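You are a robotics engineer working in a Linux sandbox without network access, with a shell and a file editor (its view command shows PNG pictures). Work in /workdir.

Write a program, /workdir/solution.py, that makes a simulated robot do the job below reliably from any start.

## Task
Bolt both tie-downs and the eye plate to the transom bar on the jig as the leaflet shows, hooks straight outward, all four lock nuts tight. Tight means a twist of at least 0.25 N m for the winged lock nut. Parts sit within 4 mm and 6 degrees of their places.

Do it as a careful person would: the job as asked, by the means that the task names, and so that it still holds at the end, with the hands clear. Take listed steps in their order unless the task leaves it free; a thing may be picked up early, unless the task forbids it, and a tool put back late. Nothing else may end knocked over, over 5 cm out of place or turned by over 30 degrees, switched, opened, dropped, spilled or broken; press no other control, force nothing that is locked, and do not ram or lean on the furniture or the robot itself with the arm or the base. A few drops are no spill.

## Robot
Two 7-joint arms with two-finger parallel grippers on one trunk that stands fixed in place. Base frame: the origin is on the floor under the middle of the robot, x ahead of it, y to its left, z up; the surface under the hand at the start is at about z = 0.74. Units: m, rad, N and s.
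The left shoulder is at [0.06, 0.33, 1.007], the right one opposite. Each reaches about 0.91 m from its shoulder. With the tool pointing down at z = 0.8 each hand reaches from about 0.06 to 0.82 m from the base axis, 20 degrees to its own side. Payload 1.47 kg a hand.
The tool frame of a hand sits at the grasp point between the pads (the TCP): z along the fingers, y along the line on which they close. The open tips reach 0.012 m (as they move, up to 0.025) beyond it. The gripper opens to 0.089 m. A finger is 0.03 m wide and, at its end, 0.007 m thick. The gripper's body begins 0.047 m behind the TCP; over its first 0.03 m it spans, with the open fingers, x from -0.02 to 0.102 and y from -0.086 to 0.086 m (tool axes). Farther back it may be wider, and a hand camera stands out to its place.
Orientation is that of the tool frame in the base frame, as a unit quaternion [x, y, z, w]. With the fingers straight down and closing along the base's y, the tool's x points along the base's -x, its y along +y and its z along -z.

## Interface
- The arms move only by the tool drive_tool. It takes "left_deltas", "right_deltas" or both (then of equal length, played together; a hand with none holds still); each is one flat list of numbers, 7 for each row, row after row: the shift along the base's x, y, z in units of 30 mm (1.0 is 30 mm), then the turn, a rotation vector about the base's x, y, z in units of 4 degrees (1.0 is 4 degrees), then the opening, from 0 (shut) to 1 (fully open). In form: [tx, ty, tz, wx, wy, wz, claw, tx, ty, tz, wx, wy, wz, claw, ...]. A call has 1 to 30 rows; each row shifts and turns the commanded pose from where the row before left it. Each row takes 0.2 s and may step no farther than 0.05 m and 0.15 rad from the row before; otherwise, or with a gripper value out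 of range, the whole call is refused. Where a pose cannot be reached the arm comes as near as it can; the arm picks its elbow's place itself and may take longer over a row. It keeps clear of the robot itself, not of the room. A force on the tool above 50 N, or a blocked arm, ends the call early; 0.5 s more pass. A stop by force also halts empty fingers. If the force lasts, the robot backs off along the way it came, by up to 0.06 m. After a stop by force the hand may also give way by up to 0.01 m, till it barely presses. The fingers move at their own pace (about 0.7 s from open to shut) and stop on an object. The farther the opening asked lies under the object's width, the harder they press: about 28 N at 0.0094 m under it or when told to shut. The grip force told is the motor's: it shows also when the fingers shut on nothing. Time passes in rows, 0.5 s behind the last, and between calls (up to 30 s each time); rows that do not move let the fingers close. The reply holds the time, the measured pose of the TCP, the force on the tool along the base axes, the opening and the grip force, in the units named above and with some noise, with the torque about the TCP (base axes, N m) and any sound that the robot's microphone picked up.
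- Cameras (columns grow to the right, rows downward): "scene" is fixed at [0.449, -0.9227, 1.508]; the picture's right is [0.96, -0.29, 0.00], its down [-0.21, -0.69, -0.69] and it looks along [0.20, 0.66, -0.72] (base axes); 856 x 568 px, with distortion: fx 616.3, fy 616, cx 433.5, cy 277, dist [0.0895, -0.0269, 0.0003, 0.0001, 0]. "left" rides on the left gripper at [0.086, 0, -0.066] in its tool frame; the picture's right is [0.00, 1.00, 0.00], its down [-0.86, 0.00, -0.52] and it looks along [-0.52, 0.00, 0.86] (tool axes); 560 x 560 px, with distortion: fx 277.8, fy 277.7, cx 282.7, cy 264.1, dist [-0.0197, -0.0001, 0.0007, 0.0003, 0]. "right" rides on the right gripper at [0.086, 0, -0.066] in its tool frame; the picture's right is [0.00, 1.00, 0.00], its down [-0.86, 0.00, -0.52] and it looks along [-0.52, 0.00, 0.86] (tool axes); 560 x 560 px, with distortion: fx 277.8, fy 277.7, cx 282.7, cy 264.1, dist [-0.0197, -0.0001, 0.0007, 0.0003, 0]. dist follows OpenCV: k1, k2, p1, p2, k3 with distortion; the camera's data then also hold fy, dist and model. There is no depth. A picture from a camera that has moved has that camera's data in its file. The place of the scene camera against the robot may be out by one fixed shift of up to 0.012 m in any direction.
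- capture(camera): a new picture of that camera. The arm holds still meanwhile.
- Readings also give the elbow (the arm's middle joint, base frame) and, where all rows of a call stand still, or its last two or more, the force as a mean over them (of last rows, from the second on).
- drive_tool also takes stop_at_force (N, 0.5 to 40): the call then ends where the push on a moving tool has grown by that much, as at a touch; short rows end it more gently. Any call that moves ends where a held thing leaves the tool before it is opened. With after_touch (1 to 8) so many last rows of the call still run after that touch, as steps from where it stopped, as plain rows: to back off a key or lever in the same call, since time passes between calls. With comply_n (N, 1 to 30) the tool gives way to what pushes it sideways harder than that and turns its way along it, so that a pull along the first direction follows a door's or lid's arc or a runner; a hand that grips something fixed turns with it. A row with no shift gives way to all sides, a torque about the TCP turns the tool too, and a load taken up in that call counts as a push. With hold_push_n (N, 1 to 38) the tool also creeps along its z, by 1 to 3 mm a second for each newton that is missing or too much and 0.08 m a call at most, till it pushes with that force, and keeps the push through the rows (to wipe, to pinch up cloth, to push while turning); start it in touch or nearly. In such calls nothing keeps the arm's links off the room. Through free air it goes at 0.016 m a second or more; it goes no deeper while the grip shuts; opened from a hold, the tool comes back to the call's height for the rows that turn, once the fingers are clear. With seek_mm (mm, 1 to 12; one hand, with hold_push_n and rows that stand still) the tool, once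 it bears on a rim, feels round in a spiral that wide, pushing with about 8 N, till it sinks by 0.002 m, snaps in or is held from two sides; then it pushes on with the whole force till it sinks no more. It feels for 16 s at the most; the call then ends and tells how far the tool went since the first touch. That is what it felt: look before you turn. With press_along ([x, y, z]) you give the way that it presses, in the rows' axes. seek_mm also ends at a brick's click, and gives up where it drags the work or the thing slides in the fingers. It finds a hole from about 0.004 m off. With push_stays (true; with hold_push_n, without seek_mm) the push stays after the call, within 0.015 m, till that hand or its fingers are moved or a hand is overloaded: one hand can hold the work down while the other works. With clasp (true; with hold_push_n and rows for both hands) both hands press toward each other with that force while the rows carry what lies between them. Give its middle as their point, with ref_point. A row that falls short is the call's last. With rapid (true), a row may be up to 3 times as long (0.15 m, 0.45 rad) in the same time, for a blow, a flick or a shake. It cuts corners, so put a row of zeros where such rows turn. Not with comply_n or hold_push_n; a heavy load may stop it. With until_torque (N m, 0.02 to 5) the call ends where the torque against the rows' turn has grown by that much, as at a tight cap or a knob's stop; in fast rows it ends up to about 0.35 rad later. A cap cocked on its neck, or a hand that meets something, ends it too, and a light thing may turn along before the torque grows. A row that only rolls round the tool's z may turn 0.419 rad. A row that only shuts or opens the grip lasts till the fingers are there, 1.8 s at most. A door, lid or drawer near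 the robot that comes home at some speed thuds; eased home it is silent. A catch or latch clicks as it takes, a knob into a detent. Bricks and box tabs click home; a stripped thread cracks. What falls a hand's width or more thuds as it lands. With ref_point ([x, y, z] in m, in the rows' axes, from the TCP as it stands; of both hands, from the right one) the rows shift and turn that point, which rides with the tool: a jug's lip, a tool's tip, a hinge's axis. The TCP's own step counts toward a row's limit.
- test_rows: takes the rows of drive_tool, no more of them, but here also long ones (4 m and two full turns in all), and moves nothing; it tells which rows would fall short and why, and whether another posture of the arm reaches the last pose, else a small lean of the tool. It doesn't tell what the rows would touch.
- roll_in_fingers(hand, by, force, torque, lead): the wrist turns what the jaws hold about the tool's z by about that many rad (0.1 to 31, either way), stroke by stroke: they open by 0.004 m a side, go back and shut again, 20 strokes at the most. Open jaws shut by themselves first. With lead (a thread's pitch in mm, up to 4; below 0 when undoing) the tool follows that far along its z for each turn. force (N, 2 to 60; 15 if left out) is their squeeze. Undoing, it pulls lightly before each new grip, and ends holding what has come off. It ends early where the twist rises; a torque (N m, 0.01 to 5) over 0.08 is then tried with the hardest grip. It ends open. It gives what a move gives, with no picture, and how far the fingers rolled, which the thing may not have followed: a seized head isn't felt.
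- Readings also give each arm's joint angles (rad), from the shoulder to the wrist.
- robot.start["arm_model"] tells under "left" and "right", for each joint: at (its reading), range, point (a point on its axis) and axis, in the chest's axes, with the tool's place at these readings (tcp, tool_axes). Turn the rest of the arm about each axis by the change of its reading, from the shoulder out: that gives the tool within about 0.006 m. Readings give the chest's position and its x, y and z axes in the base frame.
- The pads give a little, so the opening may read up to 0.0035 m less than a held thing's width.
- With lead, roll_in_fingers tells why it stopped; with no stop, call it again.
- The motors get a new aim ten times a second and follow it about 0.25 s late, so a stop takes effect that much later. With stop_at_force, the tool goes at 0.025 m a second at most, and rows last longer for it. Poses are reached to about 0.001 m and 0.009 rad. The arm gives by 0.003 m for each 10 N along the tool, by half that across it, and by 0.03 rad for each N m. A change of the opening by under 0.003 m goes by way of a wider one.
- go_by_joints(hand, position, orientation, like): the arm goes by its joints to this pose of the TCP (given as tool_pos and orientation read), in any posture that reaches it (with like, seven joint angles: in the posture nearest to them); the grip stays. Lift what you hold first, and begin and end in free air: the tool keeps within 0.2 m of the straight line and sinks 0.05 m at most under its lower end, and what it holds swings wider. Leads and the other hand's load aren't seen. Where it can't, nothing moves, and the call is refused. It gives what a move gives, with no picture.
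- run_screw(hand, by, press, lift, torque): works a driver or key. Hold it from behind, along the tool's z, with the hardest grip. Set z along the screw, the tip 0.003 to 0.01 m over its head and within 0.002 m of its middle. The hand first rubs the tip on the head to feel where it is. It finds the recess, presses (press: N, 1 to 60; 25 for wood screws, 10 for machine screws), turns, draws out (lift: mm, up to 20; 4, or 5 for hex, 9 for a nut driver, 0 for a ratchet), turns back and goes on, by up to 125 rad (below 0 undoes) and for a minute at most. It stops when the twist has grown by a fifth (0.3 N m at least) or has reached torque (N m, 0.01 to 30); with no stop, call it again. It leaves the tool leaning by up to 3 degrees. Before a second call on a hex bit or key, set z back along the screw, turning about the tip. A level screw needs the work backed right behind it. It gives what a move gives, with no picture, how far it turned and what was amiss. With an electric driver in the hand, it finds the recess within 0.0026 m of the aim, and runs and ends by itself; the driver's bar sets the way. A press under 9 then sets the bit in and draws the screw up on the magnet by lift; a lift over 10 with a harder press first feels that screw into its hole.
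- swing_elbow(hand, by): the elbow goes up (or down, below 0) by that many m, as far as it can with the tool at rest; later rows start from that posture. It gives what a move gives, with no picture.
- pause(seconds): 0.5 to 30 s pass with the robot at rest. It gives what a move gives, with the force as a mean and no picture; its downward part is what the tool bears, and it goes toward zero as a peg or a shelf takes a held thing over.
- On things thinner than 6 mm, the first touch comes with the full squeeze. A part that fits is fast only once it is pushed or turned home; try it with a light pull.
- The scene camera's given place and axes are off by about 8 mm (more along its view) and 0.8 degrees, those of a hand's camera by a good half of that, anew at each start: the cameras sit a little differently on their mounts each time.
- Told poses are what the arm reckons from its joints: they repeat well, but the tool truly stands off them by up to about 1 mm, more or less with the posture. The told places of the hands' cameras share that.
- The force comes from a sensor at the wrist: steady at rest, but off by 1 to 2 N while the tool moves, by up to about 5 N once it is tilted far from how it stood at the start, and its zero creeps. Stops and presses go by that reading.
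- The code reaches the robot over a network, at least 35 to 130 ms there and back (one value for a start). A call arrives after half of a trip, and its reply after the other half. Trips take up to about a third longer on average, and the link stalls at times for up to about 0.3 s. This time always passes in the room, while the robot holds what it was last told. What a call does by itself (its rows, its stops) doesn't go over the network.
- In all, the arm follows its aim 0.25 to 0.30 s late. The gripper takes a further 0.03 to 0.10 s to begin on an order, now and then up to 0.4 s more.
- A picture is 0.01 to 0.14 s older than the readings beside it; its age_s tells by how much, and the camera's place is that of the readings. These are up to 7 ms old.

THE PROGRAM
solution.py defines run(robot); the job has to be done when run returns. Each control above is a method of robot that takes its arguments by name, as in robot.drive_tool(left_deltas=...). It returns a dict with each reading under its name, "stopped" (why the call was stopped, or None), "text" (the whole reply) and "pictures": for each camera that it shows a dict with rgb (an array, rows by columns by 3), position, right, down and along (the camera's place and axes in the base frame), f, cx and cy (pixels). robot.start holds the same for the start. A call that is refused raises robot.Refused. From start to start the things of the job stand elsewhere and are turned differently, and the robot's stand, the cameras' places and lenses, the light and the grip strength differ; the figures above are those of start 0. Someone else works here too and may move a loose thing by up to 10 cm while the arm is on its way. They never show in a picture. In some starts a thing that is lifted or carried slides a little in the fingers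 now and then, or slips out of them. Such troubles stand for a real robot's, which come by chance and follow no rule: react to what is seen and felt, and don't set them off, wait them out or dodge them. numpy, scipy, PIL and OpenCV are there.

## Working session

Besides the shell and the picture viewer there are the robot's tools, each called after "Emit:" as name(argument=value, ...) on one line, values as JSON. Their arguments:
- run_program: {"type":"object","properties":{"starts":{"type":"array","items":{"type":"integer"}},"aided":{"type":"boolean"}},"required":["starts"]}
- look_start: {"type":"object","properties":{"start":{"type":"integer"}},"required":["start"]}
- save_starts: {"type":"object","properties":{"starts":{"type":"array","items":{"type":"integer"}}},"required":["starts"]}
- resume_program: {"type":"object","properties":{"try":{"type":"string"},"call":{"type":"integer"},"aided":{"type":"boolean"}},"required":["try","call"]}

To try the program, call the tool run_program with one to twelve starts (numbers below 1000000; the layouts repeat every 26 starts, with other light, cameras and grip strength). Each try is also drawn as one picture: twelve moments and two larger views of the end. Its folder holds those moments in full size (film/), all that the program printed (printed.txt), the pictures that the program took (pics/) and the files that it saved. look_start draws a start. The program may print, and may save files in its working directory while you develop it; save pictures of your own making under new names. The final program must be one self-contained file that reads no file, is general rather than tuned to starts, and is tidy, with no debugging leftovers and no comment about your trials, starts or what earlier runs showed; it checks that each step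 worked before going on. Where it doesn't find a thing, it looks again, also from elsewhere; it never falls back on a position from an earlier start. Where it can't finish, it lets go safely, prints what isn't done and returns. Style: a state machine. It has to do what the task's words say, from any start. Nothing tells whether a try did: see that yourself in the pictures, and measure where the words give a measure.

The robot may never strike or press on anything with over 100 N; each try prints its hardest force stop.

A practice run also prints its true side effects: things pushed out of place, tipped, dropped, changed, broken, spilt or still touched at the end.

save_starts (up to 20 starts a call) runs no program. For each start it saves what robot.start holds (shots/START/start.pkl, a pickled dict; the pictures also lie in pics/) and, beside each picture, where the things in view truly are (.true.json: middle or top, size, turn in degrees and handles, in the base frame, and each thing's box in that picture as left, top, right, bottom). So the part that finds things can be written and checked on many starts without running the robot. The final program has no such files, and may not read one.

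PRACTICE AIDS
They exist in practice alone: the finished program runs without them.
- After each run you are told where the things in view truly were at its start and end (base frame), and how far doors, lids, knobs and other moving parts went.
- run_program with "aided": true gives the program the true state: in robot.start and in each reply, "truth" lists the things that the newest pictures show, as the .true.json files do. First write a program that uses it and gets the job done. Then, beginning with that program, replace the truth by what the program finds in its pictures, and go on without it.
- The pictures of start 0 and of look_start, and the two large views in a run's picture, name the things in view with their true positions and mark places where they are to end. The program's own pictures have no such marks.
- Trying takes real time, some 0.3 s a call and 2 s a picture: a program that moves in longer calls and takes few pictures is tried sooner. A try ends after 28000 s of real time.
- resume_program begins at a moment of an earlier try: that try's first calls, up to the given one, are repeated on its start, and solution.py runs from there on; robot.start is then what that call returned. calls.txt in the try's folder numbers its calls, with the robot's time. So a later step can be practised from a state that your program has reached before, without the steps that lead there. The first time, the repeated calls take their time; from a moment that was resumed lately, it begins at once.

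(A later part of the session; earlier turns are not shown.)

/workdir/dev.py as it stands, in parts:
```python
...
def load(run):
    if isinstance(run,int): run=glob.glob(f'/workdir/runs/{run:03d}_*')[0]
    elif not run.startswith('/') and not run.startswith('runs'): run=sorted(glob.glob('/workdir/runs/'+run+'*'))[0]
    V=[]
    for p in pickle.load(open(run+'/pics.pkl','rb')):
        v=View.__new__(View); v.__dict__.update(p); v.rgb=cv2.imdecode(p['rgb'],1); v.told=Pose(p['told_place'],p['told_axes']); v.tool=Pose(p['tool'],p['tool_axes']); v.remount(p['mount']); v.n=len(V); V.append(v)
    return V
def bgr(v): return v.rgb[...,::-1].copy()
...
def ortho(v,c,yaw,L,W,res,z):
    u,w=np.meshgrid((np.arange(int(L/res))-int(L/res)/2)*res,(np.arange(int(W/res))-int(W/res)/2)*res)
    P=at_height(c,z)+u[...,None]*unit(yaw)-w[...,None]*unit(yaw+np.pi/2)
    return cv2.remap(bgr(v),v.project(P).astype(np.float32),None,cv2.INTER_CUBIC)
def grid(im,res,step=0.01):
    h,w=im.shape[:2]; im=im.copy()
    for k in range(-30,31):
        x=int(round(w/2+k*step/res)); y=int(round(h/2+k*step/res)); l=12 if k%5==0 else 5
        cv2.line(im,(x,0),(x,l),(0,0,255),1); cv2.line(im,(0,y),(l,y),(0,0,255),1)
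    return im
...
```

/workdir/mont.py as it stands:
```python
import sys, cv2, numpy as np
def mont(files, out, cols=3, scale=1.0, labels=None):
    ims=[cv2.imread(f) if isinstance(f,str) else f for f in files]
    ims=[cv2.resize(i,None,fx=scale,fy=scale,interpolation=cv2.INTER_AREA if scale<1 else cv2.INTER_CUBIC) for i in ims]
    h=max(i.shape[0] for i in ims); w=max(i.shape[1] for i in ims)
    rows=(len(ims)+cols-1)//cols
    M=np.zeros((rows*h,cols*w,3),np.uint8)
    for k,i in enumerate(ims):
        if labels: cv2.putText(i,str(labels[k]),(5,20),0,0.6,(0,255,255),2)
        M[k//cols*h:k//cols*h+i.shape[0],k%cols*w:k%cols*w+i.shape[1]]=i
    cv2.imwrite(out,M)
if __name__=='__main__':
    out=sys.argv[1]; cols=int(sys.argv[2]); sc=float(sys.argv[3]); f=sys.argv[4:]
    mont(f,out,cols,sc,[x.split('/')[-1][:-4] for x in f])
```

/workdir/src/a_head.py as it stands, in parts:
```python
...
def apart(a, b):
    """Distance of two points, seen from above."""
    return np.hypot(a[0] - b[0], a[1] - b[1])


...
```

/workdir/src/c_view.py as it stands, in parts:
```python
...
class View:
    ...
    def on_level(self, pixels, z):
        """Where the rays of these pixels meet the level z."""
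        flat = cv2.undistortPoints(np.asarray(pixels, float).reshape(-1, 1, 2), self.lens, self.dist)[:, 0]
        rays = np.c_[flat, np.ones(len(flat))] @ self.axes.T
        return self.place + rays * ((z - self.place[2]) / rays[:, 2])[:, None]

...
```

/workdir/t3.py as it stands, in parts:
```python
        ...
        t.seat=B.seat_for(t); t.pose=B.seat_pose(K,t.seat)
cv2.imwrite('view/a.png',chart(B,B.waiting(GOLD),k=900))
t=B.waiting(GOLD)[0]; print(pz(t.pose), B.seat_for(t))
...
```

Emit:
run_program(starts=[2,10,20,22])

```text
start 2: the program ran to its end; ended at 804 s after 574 calls; force stops 0; side effects: none; picture: runs/027_start2/film.png
truly, at the start (base frame, m): short hex bolt middle [0.549, 0.092, 0.777], turned -81.0 degrees; wide backing washer middle [0.564, 0.365, 0.76], turned -104.0 degrees; small gold washer middle [0.584, -0.103, 0.76], turned -81.0 degrees; short hex bolt middle [0.555, 0.05, 0.777], turned -81.0 degrees; wide backing washer middle [0.552, 0.316, 0.76], turned -104.0 degrees; small gold washer middle [0.59, -0.146, 0.76], turned -81.0 degrees; short hex bolt middle [0.561, 0.009, 0.777], turned -81.0 degrees; wide backing washer middle [0.54, 0.268, 0.76], turned -104.0 degrees; small gold washer middle [0.597, -0.188, 0.76], turned -81.0 degrees; short hex bolt middle [0.568, -0.033, 0.777], turned -81.0 degrees; wide backing washer middle [0.527, 0.219, 0.76], turned -104.0 degrees; small gold washer middle [0.603, -0.231, 0.76], turned -81.0 degrees; transom bar middle [0.842, 0.002, 0.759], turned 98.0 degrees; gold eye plate middle [0.87, -0.43, 0.761], turned -109.0 degrees; retractable tie-down middle [0.719, 0.389, 0.771], turned 85.0 degrees; retractable tie-down middle [0.75, -0.518,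 0.771], turned -84.0 degrees
truly, at the end (base frame, m): short hex bolt middle [0.549, 0.092, 0.777], turned -81.0 degrees; wide backing washer middle [0.564, 0.365, 0.76], turned -104.0 degrees; small gold washer middle [0.616, -0.405, 0.741], turned -62.0 degrees; short hex bolt middle [0.555, 0.05, 0.777], turned -81.0 degrees; wide backing washer middle [0.551, 0.316, 0.76], turned -104.0 degrees; small gold washer middle [0.59, -0.146, 0.76], turned -81.0 degrees; wide backing washer middle [0.539, 0.268, 0.76], turned -104.0 degrees; small gold washer middle [0.597, -0.188, 0.76], turned -81.0 degrees; wide backing washer middle [0.684, -0.313, 0.741], turned -89.0 degrees; small gold washer middle [0.603, -0.23, 0.76], turned -81.0 degrees; transom bar middle [0.842, 0.002, 0.759], turned 98.0 degrees; gold eye plate middle [0.87, -0.43, 0.761], turned -109.0 degrees; retractable tie-down middle [0.719, 0.389, 0.771], turned 85.0 degrees; retractable tie-down middle [0.75, -0.518, 0.771], turned -84.0 degrees; winged lock nut middle [0.533, -0.356, 0.751], turned 119.0 degrees; winged lock nut middle [0.6, -0.31, 0.751], turned -99.0 degrees
real 1047 sim 804.1 calls 574 pics 59

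start 10: the program ran to its end; ended at 858 s after 583 calls; force stops 0; side effects: none; picture: runs/027_start10/film.png
truly, at the start (base frame, m): short hex bolt middle [0.586, 0.042, 0.777], turned -86.0 degrees; wide backing washer middle [0.59, 0.278, 0.76], turned -82.0 degrees; small gold washer middle [0.572, -0.198, 0.76], turned -100.0 degrees; short hex bolt middle [0.588, 0.0, 0.777], turned -86.0 degrees; wide backing washer middle [0.597, 0.228, 0.76], turned -82.0 degrees; small gold washer middle [0.565, -0.24, 0.76], turned -100.0 degrees; short hex bolt middle [0.591, -0.042, 0.777], turned -86.0 degrees; wide backing washer middle [0.603, 0.179, 0.76], turned -82.0 degrees; small gold washer middle [0.557, -0.283, 0.76], turned -100.0 degrees; short hex bolt middle [0.594, -0.084, 0.777], turned -86.0 degrees; wide backing washer middle [0.61, 0.129, 0.76], turned -82.0 degrees; small gold washer middle [0.549, -0.325, 0.76], turned -100.0 degrees; transom bar middle [0.786, -0.192, 0.759], turned -92.0 degrees; gold eye plate middle [0.865, -0.191, 0.761], turned -86.0 degrees; retractable tie-down middle [0.827, 0.227, 0.771], turned -11.0 degrees; retractable tie-down middle [0.712, -0.566, 0.771], turned -135.0 degrees
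truly, at the end (base frame, m): short hex bolt middle [0.586, 0.042, 0.777], turned -86.0 degrees; wide backing washer middle [0.59, 0.278, 0.76], turned -82.0 degrees; small gold washer middle [0.613, -0.339, 0.741], turned -90.0 degrees; short hex bolt middle [0.588, 0.0, 0.777], turned -86.0 degrees; wide backing washer middle [0.597, 0.228, 0.76], turned -82.0 degrees; small gold washer middle [0.565, -0.24, 0.76], turned -100.0 degrees; short hex bolt middle [0.591, -0.042, 0.777], turned -86.0 degrees; wide backing washer middle [0.634, -0.496, 0.741], turned -69.0 degrees; small gold washer middle [0.557, -0.283, 0.76], turned -100.0 degrees; short hex bolt middle [0.594, -0.084, 0.777], turned -86.0 degrees; wide backing washer middle [0.61, 0.129, 0.76], turned -82.0 degrees; small gold washer middle [0.549, -0.325, 0.76], turned -100.0 degrees; transom bar middle [0.786, -0.192, 0.759], turned -92.0 degrees; gold eye plate middle [0.865, -0.191, 0.761], turned -86.0 degrees; retractable tie-down middle [0.827, 0.227, 0.771], turned -11.0 degrees; retractable tie-down middle [0.712, -0.566, 0.771], turned -135.0 degrees
real 1081 sim 857.8 calls 583 pics 58

start 20: the program ran to its end; ended at 862 s after 600 calls; force stops 1, the hardest at 50 N; side effects: none; picture: runs/027_start20/film.png
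truly, at the start (base frame, m): short hex bolt middle [0.576, 0.219, 0.777], turned -95.0 degrees; wide backing washer middle [0.63, 0.441, 0.76], turned -110.0 degrees; small gold washer middle [0.584, 0.001, 0.76], turned -101.0 degrees; short hex bolt middle [0.573, 0.177, 0.777], turned -95.0 degrees; wide backing washer middle [0.613, 0.394, 0.76], turned -110.0 degrees; small gold washer middle [0.576, -0.041, 0.76], turned -101.0 degrees; short hex bolt middle [0.569, 0.135, 0.777], turned -95.0 degrees; wide backing washer middle [0.595, 0.347, 0.76], turned -110.0 degrees; small gold washer middle [0.568, -0.083, 0.76], turned -101.0 degrees; short hex bolt middle [0.565, 0.094, 0.777], turned -95.0 degrees; wide backing washer middle [0.578, 0.3, 0.76], turned -110.0 degrees; small gold washer middle [0.559, -0.126, 0.76], turned -101.0 degrees; transom bar middle [0.802, 0.108, 0.759], turned -70.0 degrees; gold eye plate middle [0.556, -0.267, 0.761], turned 63.0 degrees; retractable tie-down middle [0.823, 0.506, 0.771], turned 158.0 degrees; retractable tie-down middle [0.839, -0.339, 0.771], turned 128.0 degrees
truly, at the end (base frame, m): short hex bolt middle [0.576, 0.219, 0.777], turned -95.0 degrees; wide backing washer middle [0.504, 0.025, 0.741], turned 93.0 degrees; small gold washer middle [0.584, 0.001, 0.76], turned -101.0 degrees; short hex bolt middle [0.573, 0.177, 0.777], turned -95.0 degrees; wide backing washer middle [0.613, 0.394, 0.76], turned -110.0 degrees; small gold washer middle [0.576, -0.041, 0.76], turned -101.0 degrees; short hex bolt middle [0.569, 0.135, 0.777], turned -95.0 degrees; wide backing washer middle [0.595, 0.347, 0.76], turned -110.0 degrees; small gold washer middle [0.568, -0.084, 0.76], turned -101.0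 degrees; short hex bolt middle [0.565, 0.094, 0.777], turned -95.0 degrees; wide backing washer middle [0.578, 0.3, 0.76], turned -110.0 degrees; small gold washer middle [0.644, 0.259, 0.741], turned -97.0 degrees; transom bar middle [0.802, 0.108, 0.759], turned -70.0 degrees; gold eye plate middle [0.556, -0.267, 0.761], turned 63.0 degrees; retractable tie-down middle [0.823, 0.506, 0.771], turned 158.0 degrees; retractable tie-down middle [0.839, -0.339, 0.771], turned 128.0 degrees
survey: the wide washer is not where it was seen
survey: the wide washer is not where it was seen
real 1096 sim 861.8 calls 600 pics 71

start 22: the program ran to its end; ended at 848 s after 579 calls; force stops 0; side effects: none; picture: runs/027_start22/film.png
truly, at the start (base frame, m): short hex bolt middle [0.581, 0.125, 0.777], turned -88.0 degrees; wide backing washer middle [0.596, 0.378, 0.76], turned -110.0 degrees; small gold washer middle [0.599, -0.098, 0.76], turned -102.0 degrees; short hex bolt middle [0.583, 0.083, 0.777], turned -88.0 degrees; wide backing washer middle [0.578, 0.331, 0.76], turned -110.0 degrees; small gold washer middle [0.59, -0.14, 0.76], turned -102.0 degrees; short hex bolt middle [0.584, 0.041, 0.777], turned -88.0 degrees; wide backing washer middle [0.561, 0.284, 0.76], turned -110.0 degrees; small gold washer middle [0.582, -0.182, 0.76], turned -102.0 degrees; short hex bolt middle [0.586, -0.001, 0.777], turned -88.0 degrees; wide backing washer middle [0.544, 0.237, 0.76], turned -110.0 degrees; small gold washer middle [0.573, -0.225, 0.76], turned -102.0 degrees; transom bar middle [0.794, -0.175, 0.759], turned -94.0 degrees; gold eye plate middle [0.883, -0.282, 0.761], turned -95.0 degrees; retractable tie-down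 middle [0.707, 0.301, 0.771], turned 72.0 degrees; retractable tie-down middle [0.745, -0.491, 0.771], turned 2.0 degrees
truly, at the end (base frame, m): short hex bolt middle [0.581, 0.125, 0.777], turned -88.0 degrees; wide backing washer middle [0.596, 0.378, 0.76], turned -110.0 degrees; small gold washer middle [0.597, -0.418, 0.741], turned -100.0 degrees; short hex bolt middle [0.583, 0.083, 0.777], turned -88.0 degrees; wide backing washer middle [0.578, 0.331, 0.76], turned -110.0 degrees; small gold washer middle [0.59, -0.14, 0.76], turned -102.0 degrees; short hex bolt middle [0.584, 0.041, 0.777], turned -88.0 degrees; wide backing washer middle [0.561, 0.284, 0.76], turned -110.0 degrees; small gold washer middle [0.582, -0.182, 0.76], turned -102.0 degrees; short hex bolt middle [0.586, -0.001, 0.777], turned -88.0 degrees; wide backing washer middle [0.526, -0.073, 0.741], turned -97.0 degrees; small gold washer middle [0.573, -0.225, 0.76], turned -102.0 degrees; transom bar middle [0.794, -0.175, 0.759], turned -94.0 degrees; gold eye plate middle [0.883, -0.282, 0.761], turned -95.0 degrees; retractable tie-down middle [0.707, 0.301, 0.771], turned 72.0 degrees; retractable tie-down middle [0.745, -0.491, 0.771], turned 2.0 degrees
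real 1071 sim 847.6 calls 579 pics 62
```

```bash
cd /workdir; cat > t4.py <<'EOF'
import glob,collections
R=[]
for d in sorted(glob.glob('runs/027*')):
    for l in open(d+'/log.txt'):
        if 'TRIAL' in l: w=l.split('TRIAL')[1].split(); R.append((d[-7:],w[0],w[1],w[2],w[3],w[4]+w[5]+w[6],' '.join(w[7:])))
for key in [(0,),(1,),(2,),(3,),(4,),(2,3),(3,4)]:
    C=collections.defaultdict(list)
    for r in R: C[tuple(r[k] for k in key)].append(r[5]=='111')
    print({' '.join(k):f'{sum(v)}/{len(v)}' for k,v in sorted(C.items())})
for r in R:
    if r[5]!='111': print(*r[:6],r[6][:70])
EOF
python3 t4.py; grep -B4 -A2 '50' runs/027_start20/log.txt | grep -B4 -A2 stopped | cut -c1-200 | head -20
```

```text
{'_start2': '17/36', 'start10': '22/36', 'start20': '18/36', 'start22': '21/36'}
{'gold': '43/72', 'wide': '35/72'}
{'0': '0/43', '20': '30/38', '35': '19/26', '8': '29/37'}
{'0': '27/45', '1.50': '25/53', '4': '26/46'}
{'direct': '23/45', 'light': '33/53', 'staged': '22/46'}
{'0 0': '0/12', '0 1.50': '0/18', '0 4': '0/13', '20 0': '10/12', '20 1.50': '7/11', '20 4': '13/15', '35 0': '6/8', '35 1.50': '8/11', '35 4': '5/7', '8 0': '11/13', '8 1.50': '10/13', '8 4': '8/11'}
{'0 direct': '10/14', '0 light': '10/15', '0 staged': '7/16', '1.50 direct': '5/13', '1.50 light': '12/21', '1.50 staged': '8/19', '4 direct': '8/18', '4 light': '11/17', '4 staged': '7/11'}
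start10 gold 20 0 staged 000 the part has slipped out of the fingers
start10 gold 0 0 staged 000 [np.float64(1.2), np.float64(-2.8), np.float64(-6.8)] -0.12 0.10 3.90 
start10 gold 0 1.50 staged 000 the part has slipped out of the fingers
start10 gold 0 1.50 direct 000 [np.float64(-6.4)] -0.12 1.70 5.80 1.4
start10 wide 20 4 direct 000 the part has slipped out of the fingers
start10 wide 8 4 direct 000 the part has slipped out of the fingers
start10 wide 0 4 light 000 [np.float64(0.8), np.float64(-3.6)] -0.25 5.90 9.00 2.2
start10 wide 0 4 direct 000 [np.float64(-6.0)] -0.15 4.90 9.60 2.0
start10 wide 0 0 direct 000 [np.float64(-5.6)] -0.05 0.10 3.20 0.4
start10 wide 0 0 staged 000 [np.float64(1.2), np.float64(-2.0), np.float64(-7.2)] 0.05 -0.10 4.40 
start10 wide 0 1.50 staged 000 [np.float64(2.0), np.float64(-3.6), np.float64(-5.2)] -0.15 2.00 5.80 
start10 wide 0 4 staged 000 the part has slipped out of the fingers
start10 wide 0 1.50 light 000 [np.float64(0.4), np.float64(-3.2)] -0.25 1.80 6.40 0.6
start10 wide 0 0 light 000 [np.float64(0.8), np.float64(-3.2)] 0.05 0.60 4.40 0.5
_start2 gold 35 1.50 staged 000 the part has slipped out of the fingers
_start2 gold 8 4 light 000 the part has slipped out of the fingers
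_start2 gold 8 4 direct 000 the part has slipped out of the fingers
_start2 gold 20 1.50 staged 000 the part has slipped out of the fingers
_start2 gold 0 1.50 direct 000 the part has slipped out of the fingers
_start2 gold 0 4 direct 000 the part has slipped out of the fingers
_start2 gold 8 0 light 000 [np.float64(0.8), np.float64(-2.4)] -1.36 0.10 2.30 1.7
_start2 gold 0 4 staged 000 [np.float64(0.4), np.float64(-2.0), np.float64(-5.2)] -1.72 6.70 9.20 
_start2 gold 35 0 staged 000 the part has slipped out of the fingers
_start2 gold 0 1.50 light 000 [np.float64(-0.1), np.float64(-3.1)] -1.52 6.30 8.80 1.9
_start2 gold 8 1.50 direct 000 the part has slipped out of the fingers
_start2 gold 0 1.50 staged 000 the part has slipped out of the fingers
_start2 wide 0 0 light 000 [np.float64(0.3), np.float64(-3.2)] -1.65 0.70 3.60 0.8
_start2 wide 0 1.50 staged 000 [np.float64(2.0), np.float64(-1.6), np.float64(-6.0)] -1.85 1.80 5.90 
_start2 wide 0 4 staged 000 [np.float64(1.2), np.float64(-1.6), np.float64(-6.0)] -1.85 5.70 9.60 
_start2 wide 0 4 direct 000 the part has slipped out of the fingers
_start2 wide 0 4 light 000 the part has slipped out of the fingers
_start2 wide 0 0 staged 000 the part has slipped out of the fingers
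_start2 wide 35 1.50 light 000 the part has slipped out of the fingers
start20 gold 20 1.50 direct 000 the part has slipped out of the fingers
start20 gold 0 4 direct 000 [np.float64(-4.8)] -1.22 6.90 9.20 2.6
start20 gold 0 1.50 light 000 [np.float64(0.4), np.float64(-2.9)] -1.22 2.00 5.30 0.5
start20 gold 0 0 staged 000 [np.float64(1.6), np.float64(-2.4), np.float64(-6.4)] -1.12 0.50 2.20 
start20 gold 0 1.50 staged 000 [np.float64(1.6), np.float64(-0.8), np.float64(-5.7)] -1.32 1.70 3.60 
start20 gold 0 0 direct 000 [np.float64(-5.2)] -1.22 0.50 3.20 0.1
start20 wide 35 1.50 light 000 the part has slipped out of the fingers
start20 wide 0 1.50 staged 000 [np.float64(1.6), np.float64(-1.2), np.float64(-7.6)] -1.45 2.50 7.00 
start20 wide 8 1.50 light 000 the part has slipped out of the fingers
start20 wide 0 0 staged 000 [np.float64(2.0), np.float64(-1.6), np.float64(-8.1)] -1.45 -0.30 4.50
start20 wide 35 4 light 000 the part has slipped out of the fingers
start20 wide 0 1.50 light 000 [np.float64(0.8), np.float64(-5.3)] -1.35 2.00 7.20 0.0
start20 wide 20 4 direct 000 the part has slipped out of the fingers
start20 wide 35 0 direct 000 the part has slipped out of the fingers
start20 wide 20 1.50 staged 000 the part has slipped out of the fingers
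start20 wide 35 4 direct 000 the part has slipped out of the fingers
start20 wide 0 1.50 direct 000 the part has slipped out of the fingers
start20 wide 0 0 light 000 [np.float64(0.3), np.float64(-2.7)] -1.65 1.20 5.10 2.4
start22 gold 0 1.50 light 000 [np.float64(1.2), np.float64(-4.0)] -1.12 3.50 5.40 1.8
start22 gold 0 4 direct 000 [np.float64(-4.8)] -1.22 6.30 8.50 1.6
start22 gold 0 1.50 staged 000 [np.float64(0.8), np.float64(-0.7), np.float64(-5.5)] -1.22 1.70 6.10 
start22 gold 0 4 staged 000 [np.float64(0.8), np.float64(-2.5), np.float64(-5.1)] -1.32 6.90 9.10 
start22 gold 0 4 light 000 [np.float64(0.1), np.float64(-2.9)] -1.02 6.50 8.60 1.8
start22 gold 0 1.50 direct 000 [np.float64(-7.0)] -1.22 2.00 6.90 0.7
start22 gold 0 0 direct 000 [np.float64(-5.5)] -1.12 -0.10 3.70 0.0
start22 wide 0 4 light 000 the part has slipped out of the fingers
start22 wide 8 0 staged 000 the part has slipped out of the fingers
start22 wide 8 1.50 staged 000 the part has slipped out of the fingers
start22 wide 20 0 staged 000 the part has slipped out of the fingers
start22 wide 20 1.50 direct 000 the part has slipped out of the fingers
start22 wide 0 0 light 000 [np.float64(0.9), np.float64(-2.0)] -1.15 0.10 3.60 2.5
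start22 wide 0 1.50 light 000 the part has slipped out of the fingers
start22 wide 0 1.50 direct 000 the part has slipped out of the fingers
--
[44 103s] lifted 23.70 
[46 110s] set down (653.7 262.4 744.6 y79.0 t0.3) [0.7 0.4 0.3]
[51 116s] hover (653.7 262.4 740.0 y-6.5 t0.0) (653.1 262.0 740.0 y-6.5 t0.0) 0.92 
[58 126s]   stopped: stopped in row 3 (left hand): the held thing left the tool; the commanded pose is now the measured one
[58 126s] TRIAL gold 20 1.50 direct 0 0 0 the part has slipped out of the fingers
[63 130s] hover (653.1 262.0 740.0 y-6.5 t0.0) (652.3 260.1 740.0 y-6.5 t0.0) 0.88 
--
[266 414s] TRIAL gold 20 0 direct 1 1 1 [np.float64(-0.8)] -1.05 -0.70 -0.20 16.2
[272 420s] hover (642.6 259.3 740.0 y-6.9 t0.0) (643.2 258.9 740.0 y-6.9 t0.0) 1.00 
[280 434s] TRIAL gold 8 0 light 1 1 1 [np.float64(-0.1), np.float64(-0.8)] -1.16 0.40 -0.10 7.1
[286 440s] hover (643.2 258.9 740.0 y-6.9 t0.0) (643.7 258.9 740.0 y-6.9 t0.0) 0.94 
[293 451s]   stopped: stopped in row 1 (left hand): the force on the tool passed its limit at 50 N (the readings are from after the stop); the commanded pose is now the measured one
[297 458s] TRIAL gold 0 1.50 staged 0 0 0 [np.float64(1.6), np.float64(-0.8), np.float64(-5.7)] -1.32 1.70 3.60 0.0
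[303 464s] hover (643.7 258.9 740.0 y-6.9 t0.0) (643.6 258.4 740.0 y-6.9 t0.0) 0.98 
--
[321 492s] grip 30.80 32.00 [0.9 0.1 1.2] 15.9
[322 494s] lifted 30.80 
[324 502s] set down (526.8 3.1 744.4 y70.0 t0.2) [ 0.4  0.3 -0.1]
[329 509s] hover (526.8 3.1 740.0 y-35.0 t0.0) (526.5 3.8 740.0 y-35.0 t0.0) 0.83 
```

```bash
cd /workdir; cat > t4.py <<'EOF'
import glob,re
for d in sorted(glob.glob('runs/027*')):
    L=open(d+'/log.txt').read().split('\n'); h=0
    for i,l in enumerate(L):
        if '] hover' in l: h=int(l[1:].split()[0])
        if 'TRIAL' in l and l.split('TRIAL')[1].split()[1]!='0' and 'slipped' in l:
            print(d[-7:],l.split('TRIAL')[1][:22],'| call +',int(L[i-1][1:].split()[0])-h,re.findall(r'row \d+',L[i-1]))
EOF
python3 t4.py; sed -n 50,62p runs/027_start20/calls.txt | cut -c1-150; grep 'TRIAL' runs/027_start20/log.txt | grep ' 1 1 1 ' | sed -e 's/np.float64//g' | cut -c1-100 | head -20
```

```text
start10  gold 20 0 staged 0 0  | call + 7 ['row 1']
start10  wide 20 4 direct 0 0  | call + 7 ['row 4']
start10  wide 8 4 direct 0 0 0 | call + 8 ['row 4']
_start2  gold 35 1.50 staged 0 | call + 8 ['row 1']
_start2  gold 8 4 light 0 0 0  | call + 8 ['row 4']
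_start2  gold 8 4 direct 0 0 0 | call + 7 ['row 4']
_start2  gold 20 1.50 staged 0 | call + 9 ['row 4']
_start2  gold 35 0 staged 0 0  | call + 7 ['row 1']
_start2  gold 8 1.50 direct 0  | call + 7 ['row 1']
_start2  wide 35 1.50 light 0  | call + 9 ['row 7']
start20  gold 20 1.50 direct 0 | call + 7 ['row 3']
start20  wide 35 1.50 light 0  | call + 7 ['row 1']
start20  wide 8 1.50 light 0 0 | call + 8 ['row 4']
start20  wide 35 4 light 0 0 0 | call + 9 ['row 4']
start20  wide 20 4 direct 0 0  | call + 8 ['row 4']
start20  wide 35 0 direct 0 0  | call + 8 ['row 7']
start20  wide 20 1.50 staged 0 | call + 10 ['row 4']
start20  wide 35 4 direct 0 0  | call + 9 ['row 3']
start22  wide 8 0 staged 0 0 0 | call + 9 ['row 3']
start22  wide 8 1.50 staged 0  | call + 9 ['row 4']
start22  wide 20 0 staged 0 0  | call + 8 ['row 4']
start22  wide 20 1.50 direct 0 | call + 7 ['row 4']
50 116.1 s drive_tool
51 116.2 s capture
52 118.7 s drive_tool
53 119.7 s drive_tool
54 120.7 s drive_tool
55 122.2 s drive_tool
56 123.2 s drive_tool
57 124.4 s drive_tool
58 125.5 s drive_tool
59 126.5 s drive_tool
60 127.3 s drive_tool
61 128.7 s drive_tool
62 130.5 s drive_tool
[71 144s] TRIAL gold 35 4 direct 1 1 1 [(-0.8)] -1.42 6.20 5.50 17.8
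[88 166s] TRIAL gold 8 4 staged 1 1 1 [(0.4), (-0.8), (-0.8)] -1.16 5.50 6.10 17.7
[104 187s] TRIAL gold 8 1.50 light 1 1 1 [(0.4), (-0.8)] -1.26 3.90 3.10 8.4
[120 208s] TRIAL gold 20 4 staged 1 1 1 [(-0.8), (-0.8), (-0.8)] -1.35 6.30 5.70 16.8
[135 229s] TRIAL gold 20 0 staged 1 1 1 [(0.8), (-0.8), (-0.8)] -1.15 0.00 -0.20 16.7
[149 249s] TRIAL gold 20 0 light 1 1 1 [(0.8), (-0.8)] -1.35 -0.10 2.10 8.4
[163 268s] TRIAL gold 35 0 direct 1 1 1 [(-0.8)] -1.12 0.40 0.40 16.1
[179 289s] TRIAL gold 35 4 light 1 1 1 [(-0.8), (-0.8)] -1.22 6.50 5.90 7.3
[194 310s] TRIAL gold 20 1.50 light 1 1 1 [(-0.8), (-0.8)] -1.45 1.70 3.90 6.3
[208 330s] TRIAL gold 8 4 direct 1 1 1 [(-0.8)] -1.26 6.00 5.90 15.6
[266 414s] TRIAL gold 20 0 direct 1 1 1 [(-0.8)] -1.05 -0.70 -0.20 16.2
[280 434s] TRIAL gold 8 0 light 1 1 1 [(-0.1), (-0.8)] -1.16 0.40 -0.10 7.1
[495 724s] TRIAL wide 20 4 light 1 1 1 [(0.8), (-1.2)] -1.60 7.40 9.00 3.3
[511 746s] TRIAL wide 20 4 staged 1 1 1 [(1.6), (-1.6), (-1.6)] -1.70 7.20 8.30 13.8
[525 766s] TRIAL wide 8 0 light 1 1 1 [(0.3), (-1.6)] -1.20 1.20 3.40 3.5
[568 820s] TRIAL wide 8 1.50 staged 1 1 1 [(1.2), (-1.6), (-1.6)] -1.70 2.60 4.50 15.2
[582 839s] TRIAL wide 8 4 direct 1 1 1 [(-1.6)] -1.50 7.80 8.70 14.3
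[597 859s] TRIAL wide 8 0 staged 1 1 1 [(1.2), (-1.6), (-1.6)] -1.50 0.80 3.10 12.6
```

```bash
cd /workdir; cat > t4.py <<'EOF'
from dev import *
for d in sorted(glob.glob('runs/026*')):
    R=pickle.load(open(d+'/drops.pkl','rb')); prev=[]
    for n,(k,at,ax,seen,things) in enumerate(R):
        U={tuple(np.round(s['centre'],3)):s for s in seen}
        known=[p for kk,p,a,s in things if kk==k]+prev
        new=[s for c,s in U.items() if all(apart(c,p)>0.006 for p in known)]
        new=sorted(new,key=lambda s:apart(s['centre'],at))[:1]
        print(d[-2:],n,k,np.round(at,3),[(s['centre'],s['yaw'],s['tilt'],round(apart(s['centre'],at)*1e3)) for s in new])
        prev+=[s['centre'] for s in new]
print(seen[0])
EOF
python3 t4.py
```

```text
30 0 wing nut [ 0.63  -0.177  0.876] []
30 1 wing nut [ 0.592 -0.164  0.878] []
30 2 wing nut [0.649 0.124 0.836] []
30 3 wing nut [ 0.619 -0.163  0.833] []
30 4 gold washer [ 0.654 -0.067  0.837] [([0.606, -0.11, 0.741], 6.0, 180, 64)]
30 5 gold washer [ 0.609 -0.072  0.834] [([0.595, -0.085, 0.741], 154.0, 180, 19)]
30 6 gold washer [ 0.655 -0.068  0.837] [([0.629, -0.064, 0.741], -48.0, 0, 26)]
30 7 gold washer [0.652 0.166 0.837] [([0.607, 0.114, 0.752], 29.0, 180, 69)]
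31 0 bolt [ 0.655 -0.029  0.78 ] [([0.686, 0.009, 0.752], -168.0, 99, 49)]
31 1 bolt [ 0.655 -0.1    0.778] [([0.605, -0.084, 0.751], -12.0, 82, 52)]
31 2 bolt [ 0.552 -0.104  0.832] [([0.552, -0.104, 0.777], -84.0, 0, 0)]
31 3 bolt [ 0.65  -0.28   0.779] [([0.611, -0.263, 0.746], -172.0, 93, 43)]
31 4 wing nut [ 0.627 -0.356  0.835] []
31 5 wing nut [ 0.663 -0.24   0.836] []
31 6 wing nut [ 0.673 -0.51   0.835] []
31 7 wide washer [ 0.638 -0.215  0.836] [([0.645, -0.173, 0.746], -150.0, 18, 43)]
31 8 wide washer [ 0.647 -0.181  0.836] [([0.649, -0.098, 0.747], -32.0, 158, 83)]
33 0 wing nut [ 0.659 -0.208  0.837] [([0.607, -0.226, 0.748], 118.0, 90, 55)]
33 1 wing nut [ 0.62  -0.412  0.892] [([0.609, -0.446, 0.751], 16.0, 0, 36)]
33 2 wing nut [ 0.578 -0.35   0.815] []
33 3 gold washer [0.655 0.035 0.836] [([0.61, -0.064, 0.741], -105.0, 0, 109)]
33 4 gold washer [ 0.651 -0.192  0.837] [([0.629, -0.218, 0.741], -77.0, 0, 34)]
33 5 gold washer [ 0.652 -0.193  0.836] [([0.569, -0.231, 0.76], -83.0, 0, 92)]
33 6 gold washer [ 0.65  -0.193  0.836] [([0.685, -0.186, 0.804], -82.0, 0, 36)]
34 0 bolt [ 0.648 -0.24   0.814] [([0.628, -0.284, 0.746], 5.0, 93, 48)]
34 1 bolt [ 0.58  -0.073  0.832] [([0.568, -0.042, 0.777], -44.0, 0, 33)]
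34 2 bolt [ 0.611 -0.047  0.832] [([0.585, -0.004, 0.752], -109.0, 104, 50)]
34 3 bolt [ 0.651 -0.007  0.797] [([0.64, -0.049, 0.746], 171.0, 93, 43)]
34 4 wing nut [ 0.602 -0.332  0.833] []
34 5 wing nut [ 0.668 -0.192  0.837] []
34 6 wing nut [ 0.625 -0.334  0.835] []
34 7 wing nut [ 0.669 -0.276  0.836] []
34 8 wide washer [ 0.65  -0.236  0.838] [([0.651, -0.22, 0.747], 169.0, 23, 16)]
34 9 wide washer [0.566 0.346 0.832] [([0.567, 0.347, 0.76], -80.0, 0, 2)]
34 10 wide washer [ 0.654 -0.061  0.836] [([0.629, 0.041, 0.741], -67.0, 0, 105)]
34 11 wide washer [0.599 0.189 0.834] [([0.568, 0.295, 0.76], -87.0, 0, 110)]
34 12 gold washer [ 0.569 -0.193  0.833] [([0.557, -0.216, 0.76], -88.0, 0, 26)]
34 13 gold washer [ 0.656 -0.05   0.837] [([0.685, -0.067, 0.76], -42.0, 0, 34)]
34 14 gold washer [ 0.631 -0.196  0.836] [([0.566, -0.257, 0.76], -87.0, 0, 90)]
34 15 gold washer [ 0.626 -0.26   0.834] [([0.574, -0.299, 0.76], -95.0, 0, 65)]
34 16 eye plate [ 0.69  -0.391  0.834] [([0.693, -0.468, 0.785], 22.0, 27, 77)]
53 0 wing nut [ 0.675 -0.298  0.892] []
53 1 wing nut [ 0.661 -0.226  0.892] []
53 2 wing nut [ 0.591 -0.036  0.846] []
53 3 wing nut [ 0.806 -0.273  0.858] []
53 4 gold washer [0.657 0.089 0.836] [([0.627, 0.032, 0.741], -85.0, 0, 64)]
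53 5 gold washer [ 0.652 -0.146  0.837] [([0.606, -0.185, 0.741], -74.0, 0, 60)]
53 6 gold washer [ 0.653 -0.147  0.837] [([0.584, -0.181, 0.742], -84.0, 5, 77)]
53 7 gold washer [ 0.587 -0.145  0.833] [([0.553, -0.144, 0.76], -97.0, 0, 34)]
65 0 bolt [ 0.691 -0.151  0.832] [([0.667, -0.042, 0.771], -69.0, 0, 111)]
65 1 bolt [ 0.704 -0.125  0.797] [([0.679, -0.164, 0.75], 148.0, 84, 46)]
65 2 bolt [0.634 0.083 0.832] [([0.633, 0.083, 0.777], -77.0, 0, 1)]
65 3 bolt [0.704 0.073 0.779] [([0.629, 0.044, 0.756], 91.0, 94, 81)]
65 4 wing nut [ 0.654 -0.507  0.834] []
65 5 wing nut [ 0.68  -0.277  0.833] []
65 6 wing nut [ 0.717 -0.143  0.837] []
65 7 wing nut [ 0.62  -0.287  0.834] []
65 8 wide washer [0.691 0.203 0.835] [([0.718, 0.29, 0.741], -67.0, 180, 91)]
65 9 wide washer [0.7   0.056 0.837] [([0.681, 0.146, 0.741], -105.0, 0, 92)]
65 10 wide washer [0.664 0.168 0.834] [([0.652, 0.203, 0.76], -102.0, 0, 37)]
65 11 gold washer [ 0.657 -0.24   0.834] [([0.632, -0.264, 0.76], -90.0, 0, 35)]
65 12 gold washer [ 0.702 -0.029  0.836] [([0.669, -0.091, 0.741], -88.0, 0, 70)]
{'name': 'small gold washer', 'centre': [0.669, -0.091, 0.741], 'size': [0.023, 0.024, 0.002], 'yaw': -88.0, 'tilt': 0, 'foot_top_z': [0.74, 0.742]}
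```

```bash
cd /workdir; export OMP_NUM_THREADS=1; cat mont.py; cat > t4.py <<'EOF'
from dev import *
I=[]
for d in sorted(glob.glob('runs/026*')):
    R=pickle.load(open(d+'/drops.pkl','rb')); V=load(d)
    for n,(k,at,ax,seen,things) in enumerate(R):
        if k=='wing nut':
            v=[v for v in V if v.tag==f'drop {n}'][2]
            im=cv2.resize(bgr(v)[120:420,130:430],None,fx=1.05,fy=1.05); cv2.putText(im,f'{d[-2:]}.{n}',(4,16),0,.55,(0,0,255),2); I.append(im)
I+=[np.zeros_like(I[0])]*(-len(I)%6)
cv2.imwrite('view/a.png',np.vstack([np.hstack(I[i:i+6]) for i in range(0,len(I),6)]))
EOF
python3 t4.py
```

```text
import sys, cv2, numpy as np
def mont(files, out, cols=3, scale=1.0, labels=None):
    ims=[cv2.imread(f) if isinstance(f,str) else f for f in files]
    ims=[cv2.resize(i,None,fx=scale,fy=scale,interpolation=cv2.INTER_AREA if scale<1 else cv2.INTER_CUBIC) for i in ims]
    h=max(i.shape[0] for i in ims); w=max(i.shape[1] for i in ims)
    rows=(len(ims)+cols-1)//cols
    M=np.zeros((rows*h,cols*w,3),np.uint8)
    for k,i in enumerate(ims):
        if labels: cv2.putText(i,str(labels[k]),(5,20),0,0.6,(0,255,255),2)
        M[k//cols*h:k//cols*h+i.shape[0],k%cols*w:k%cols*w+i.shape[1]]=i
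    cv2.imwrite(out,M)
if __name__=='__main__':
    out=sys.argv[1]; cols=int(sys.argv[2]); sc=float(sys.argv[3]); f=sys.argv[4:]
    mont(f,out,cols,sc,[x.split('/')[-1][:-4] for x in f])
```

View /workdir/view/a.png

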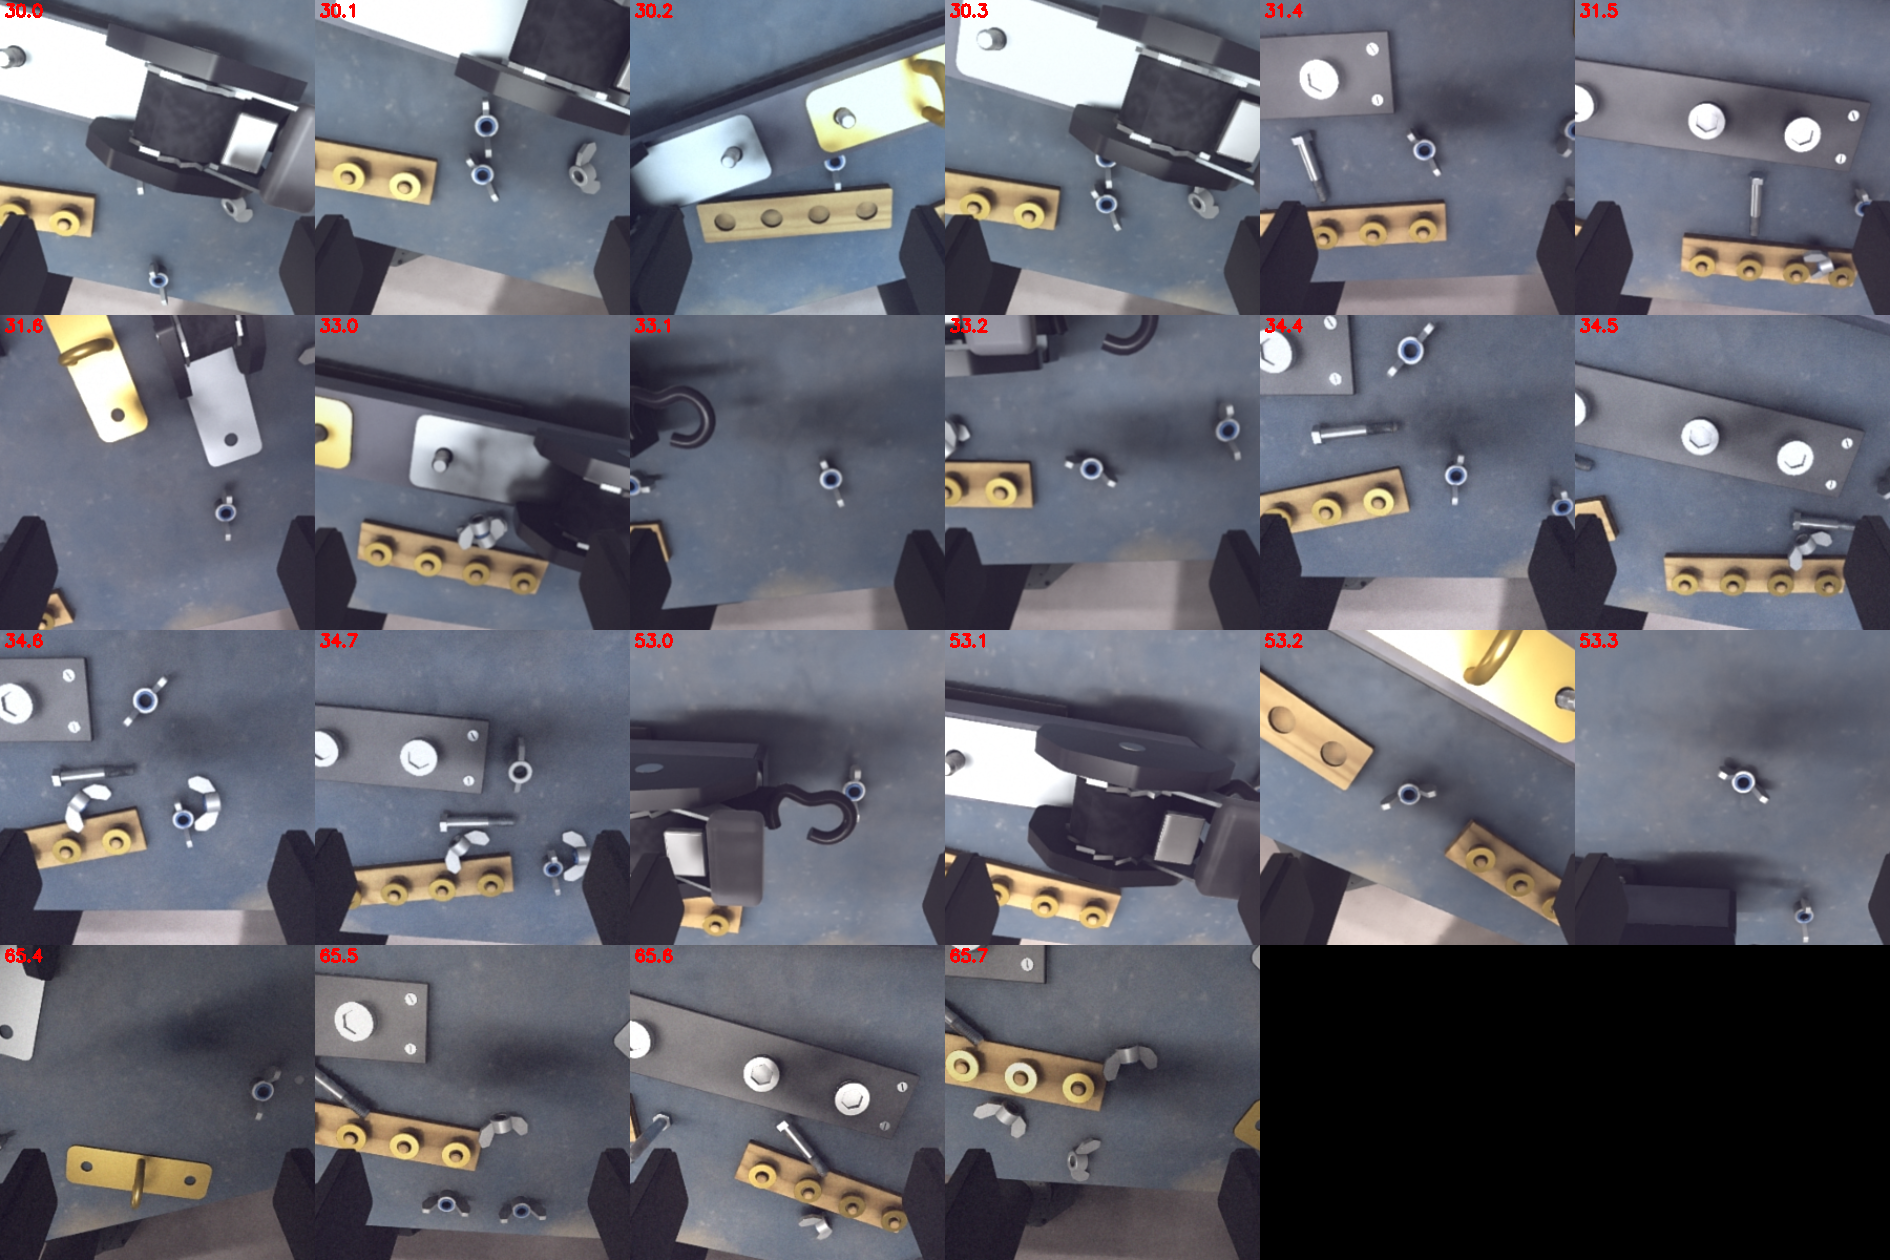

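```bash
cd /workdir; export OMP_NUM_THREADS=1; cat > t4.py <<'EOF'
from dev import *
I=[]
for d,n,px in [('026_start65',5,(503-315,1128-945)),('026_start34',6,(203,803-630)),('026_start30',1,(585-315,170)),('026_start34',7,(520-315,770-630)),('026_start65',7,(1080-945,1160-945))]:
    V=[v for v in load(d) if v.tag==f'drop {n}']
    c=V[2].on_level([np.array(px)/1.05+[130,120]],.749)[0]; print(c)
    for v in V[1:]: I.append(grid(ortho(v,c,0,.064,.064,.0002,.749),.0002))
cv2.imwrite('view/a.png',np.hstack([np.vstack(I[i:i+4]) for i in range(0,len(I),4)]))
EOF
python3 t4.py
```

```text
[ 0.6558 -0.3003  0.749 ]
[ 0.6045 -0.3706  0.749 ]
[ 0.6079 -0.2497  0.749 ]
[ 0.6795 -0.3117  0.749 ]
[ 0.5629 -0.2673  0.749 ]
```

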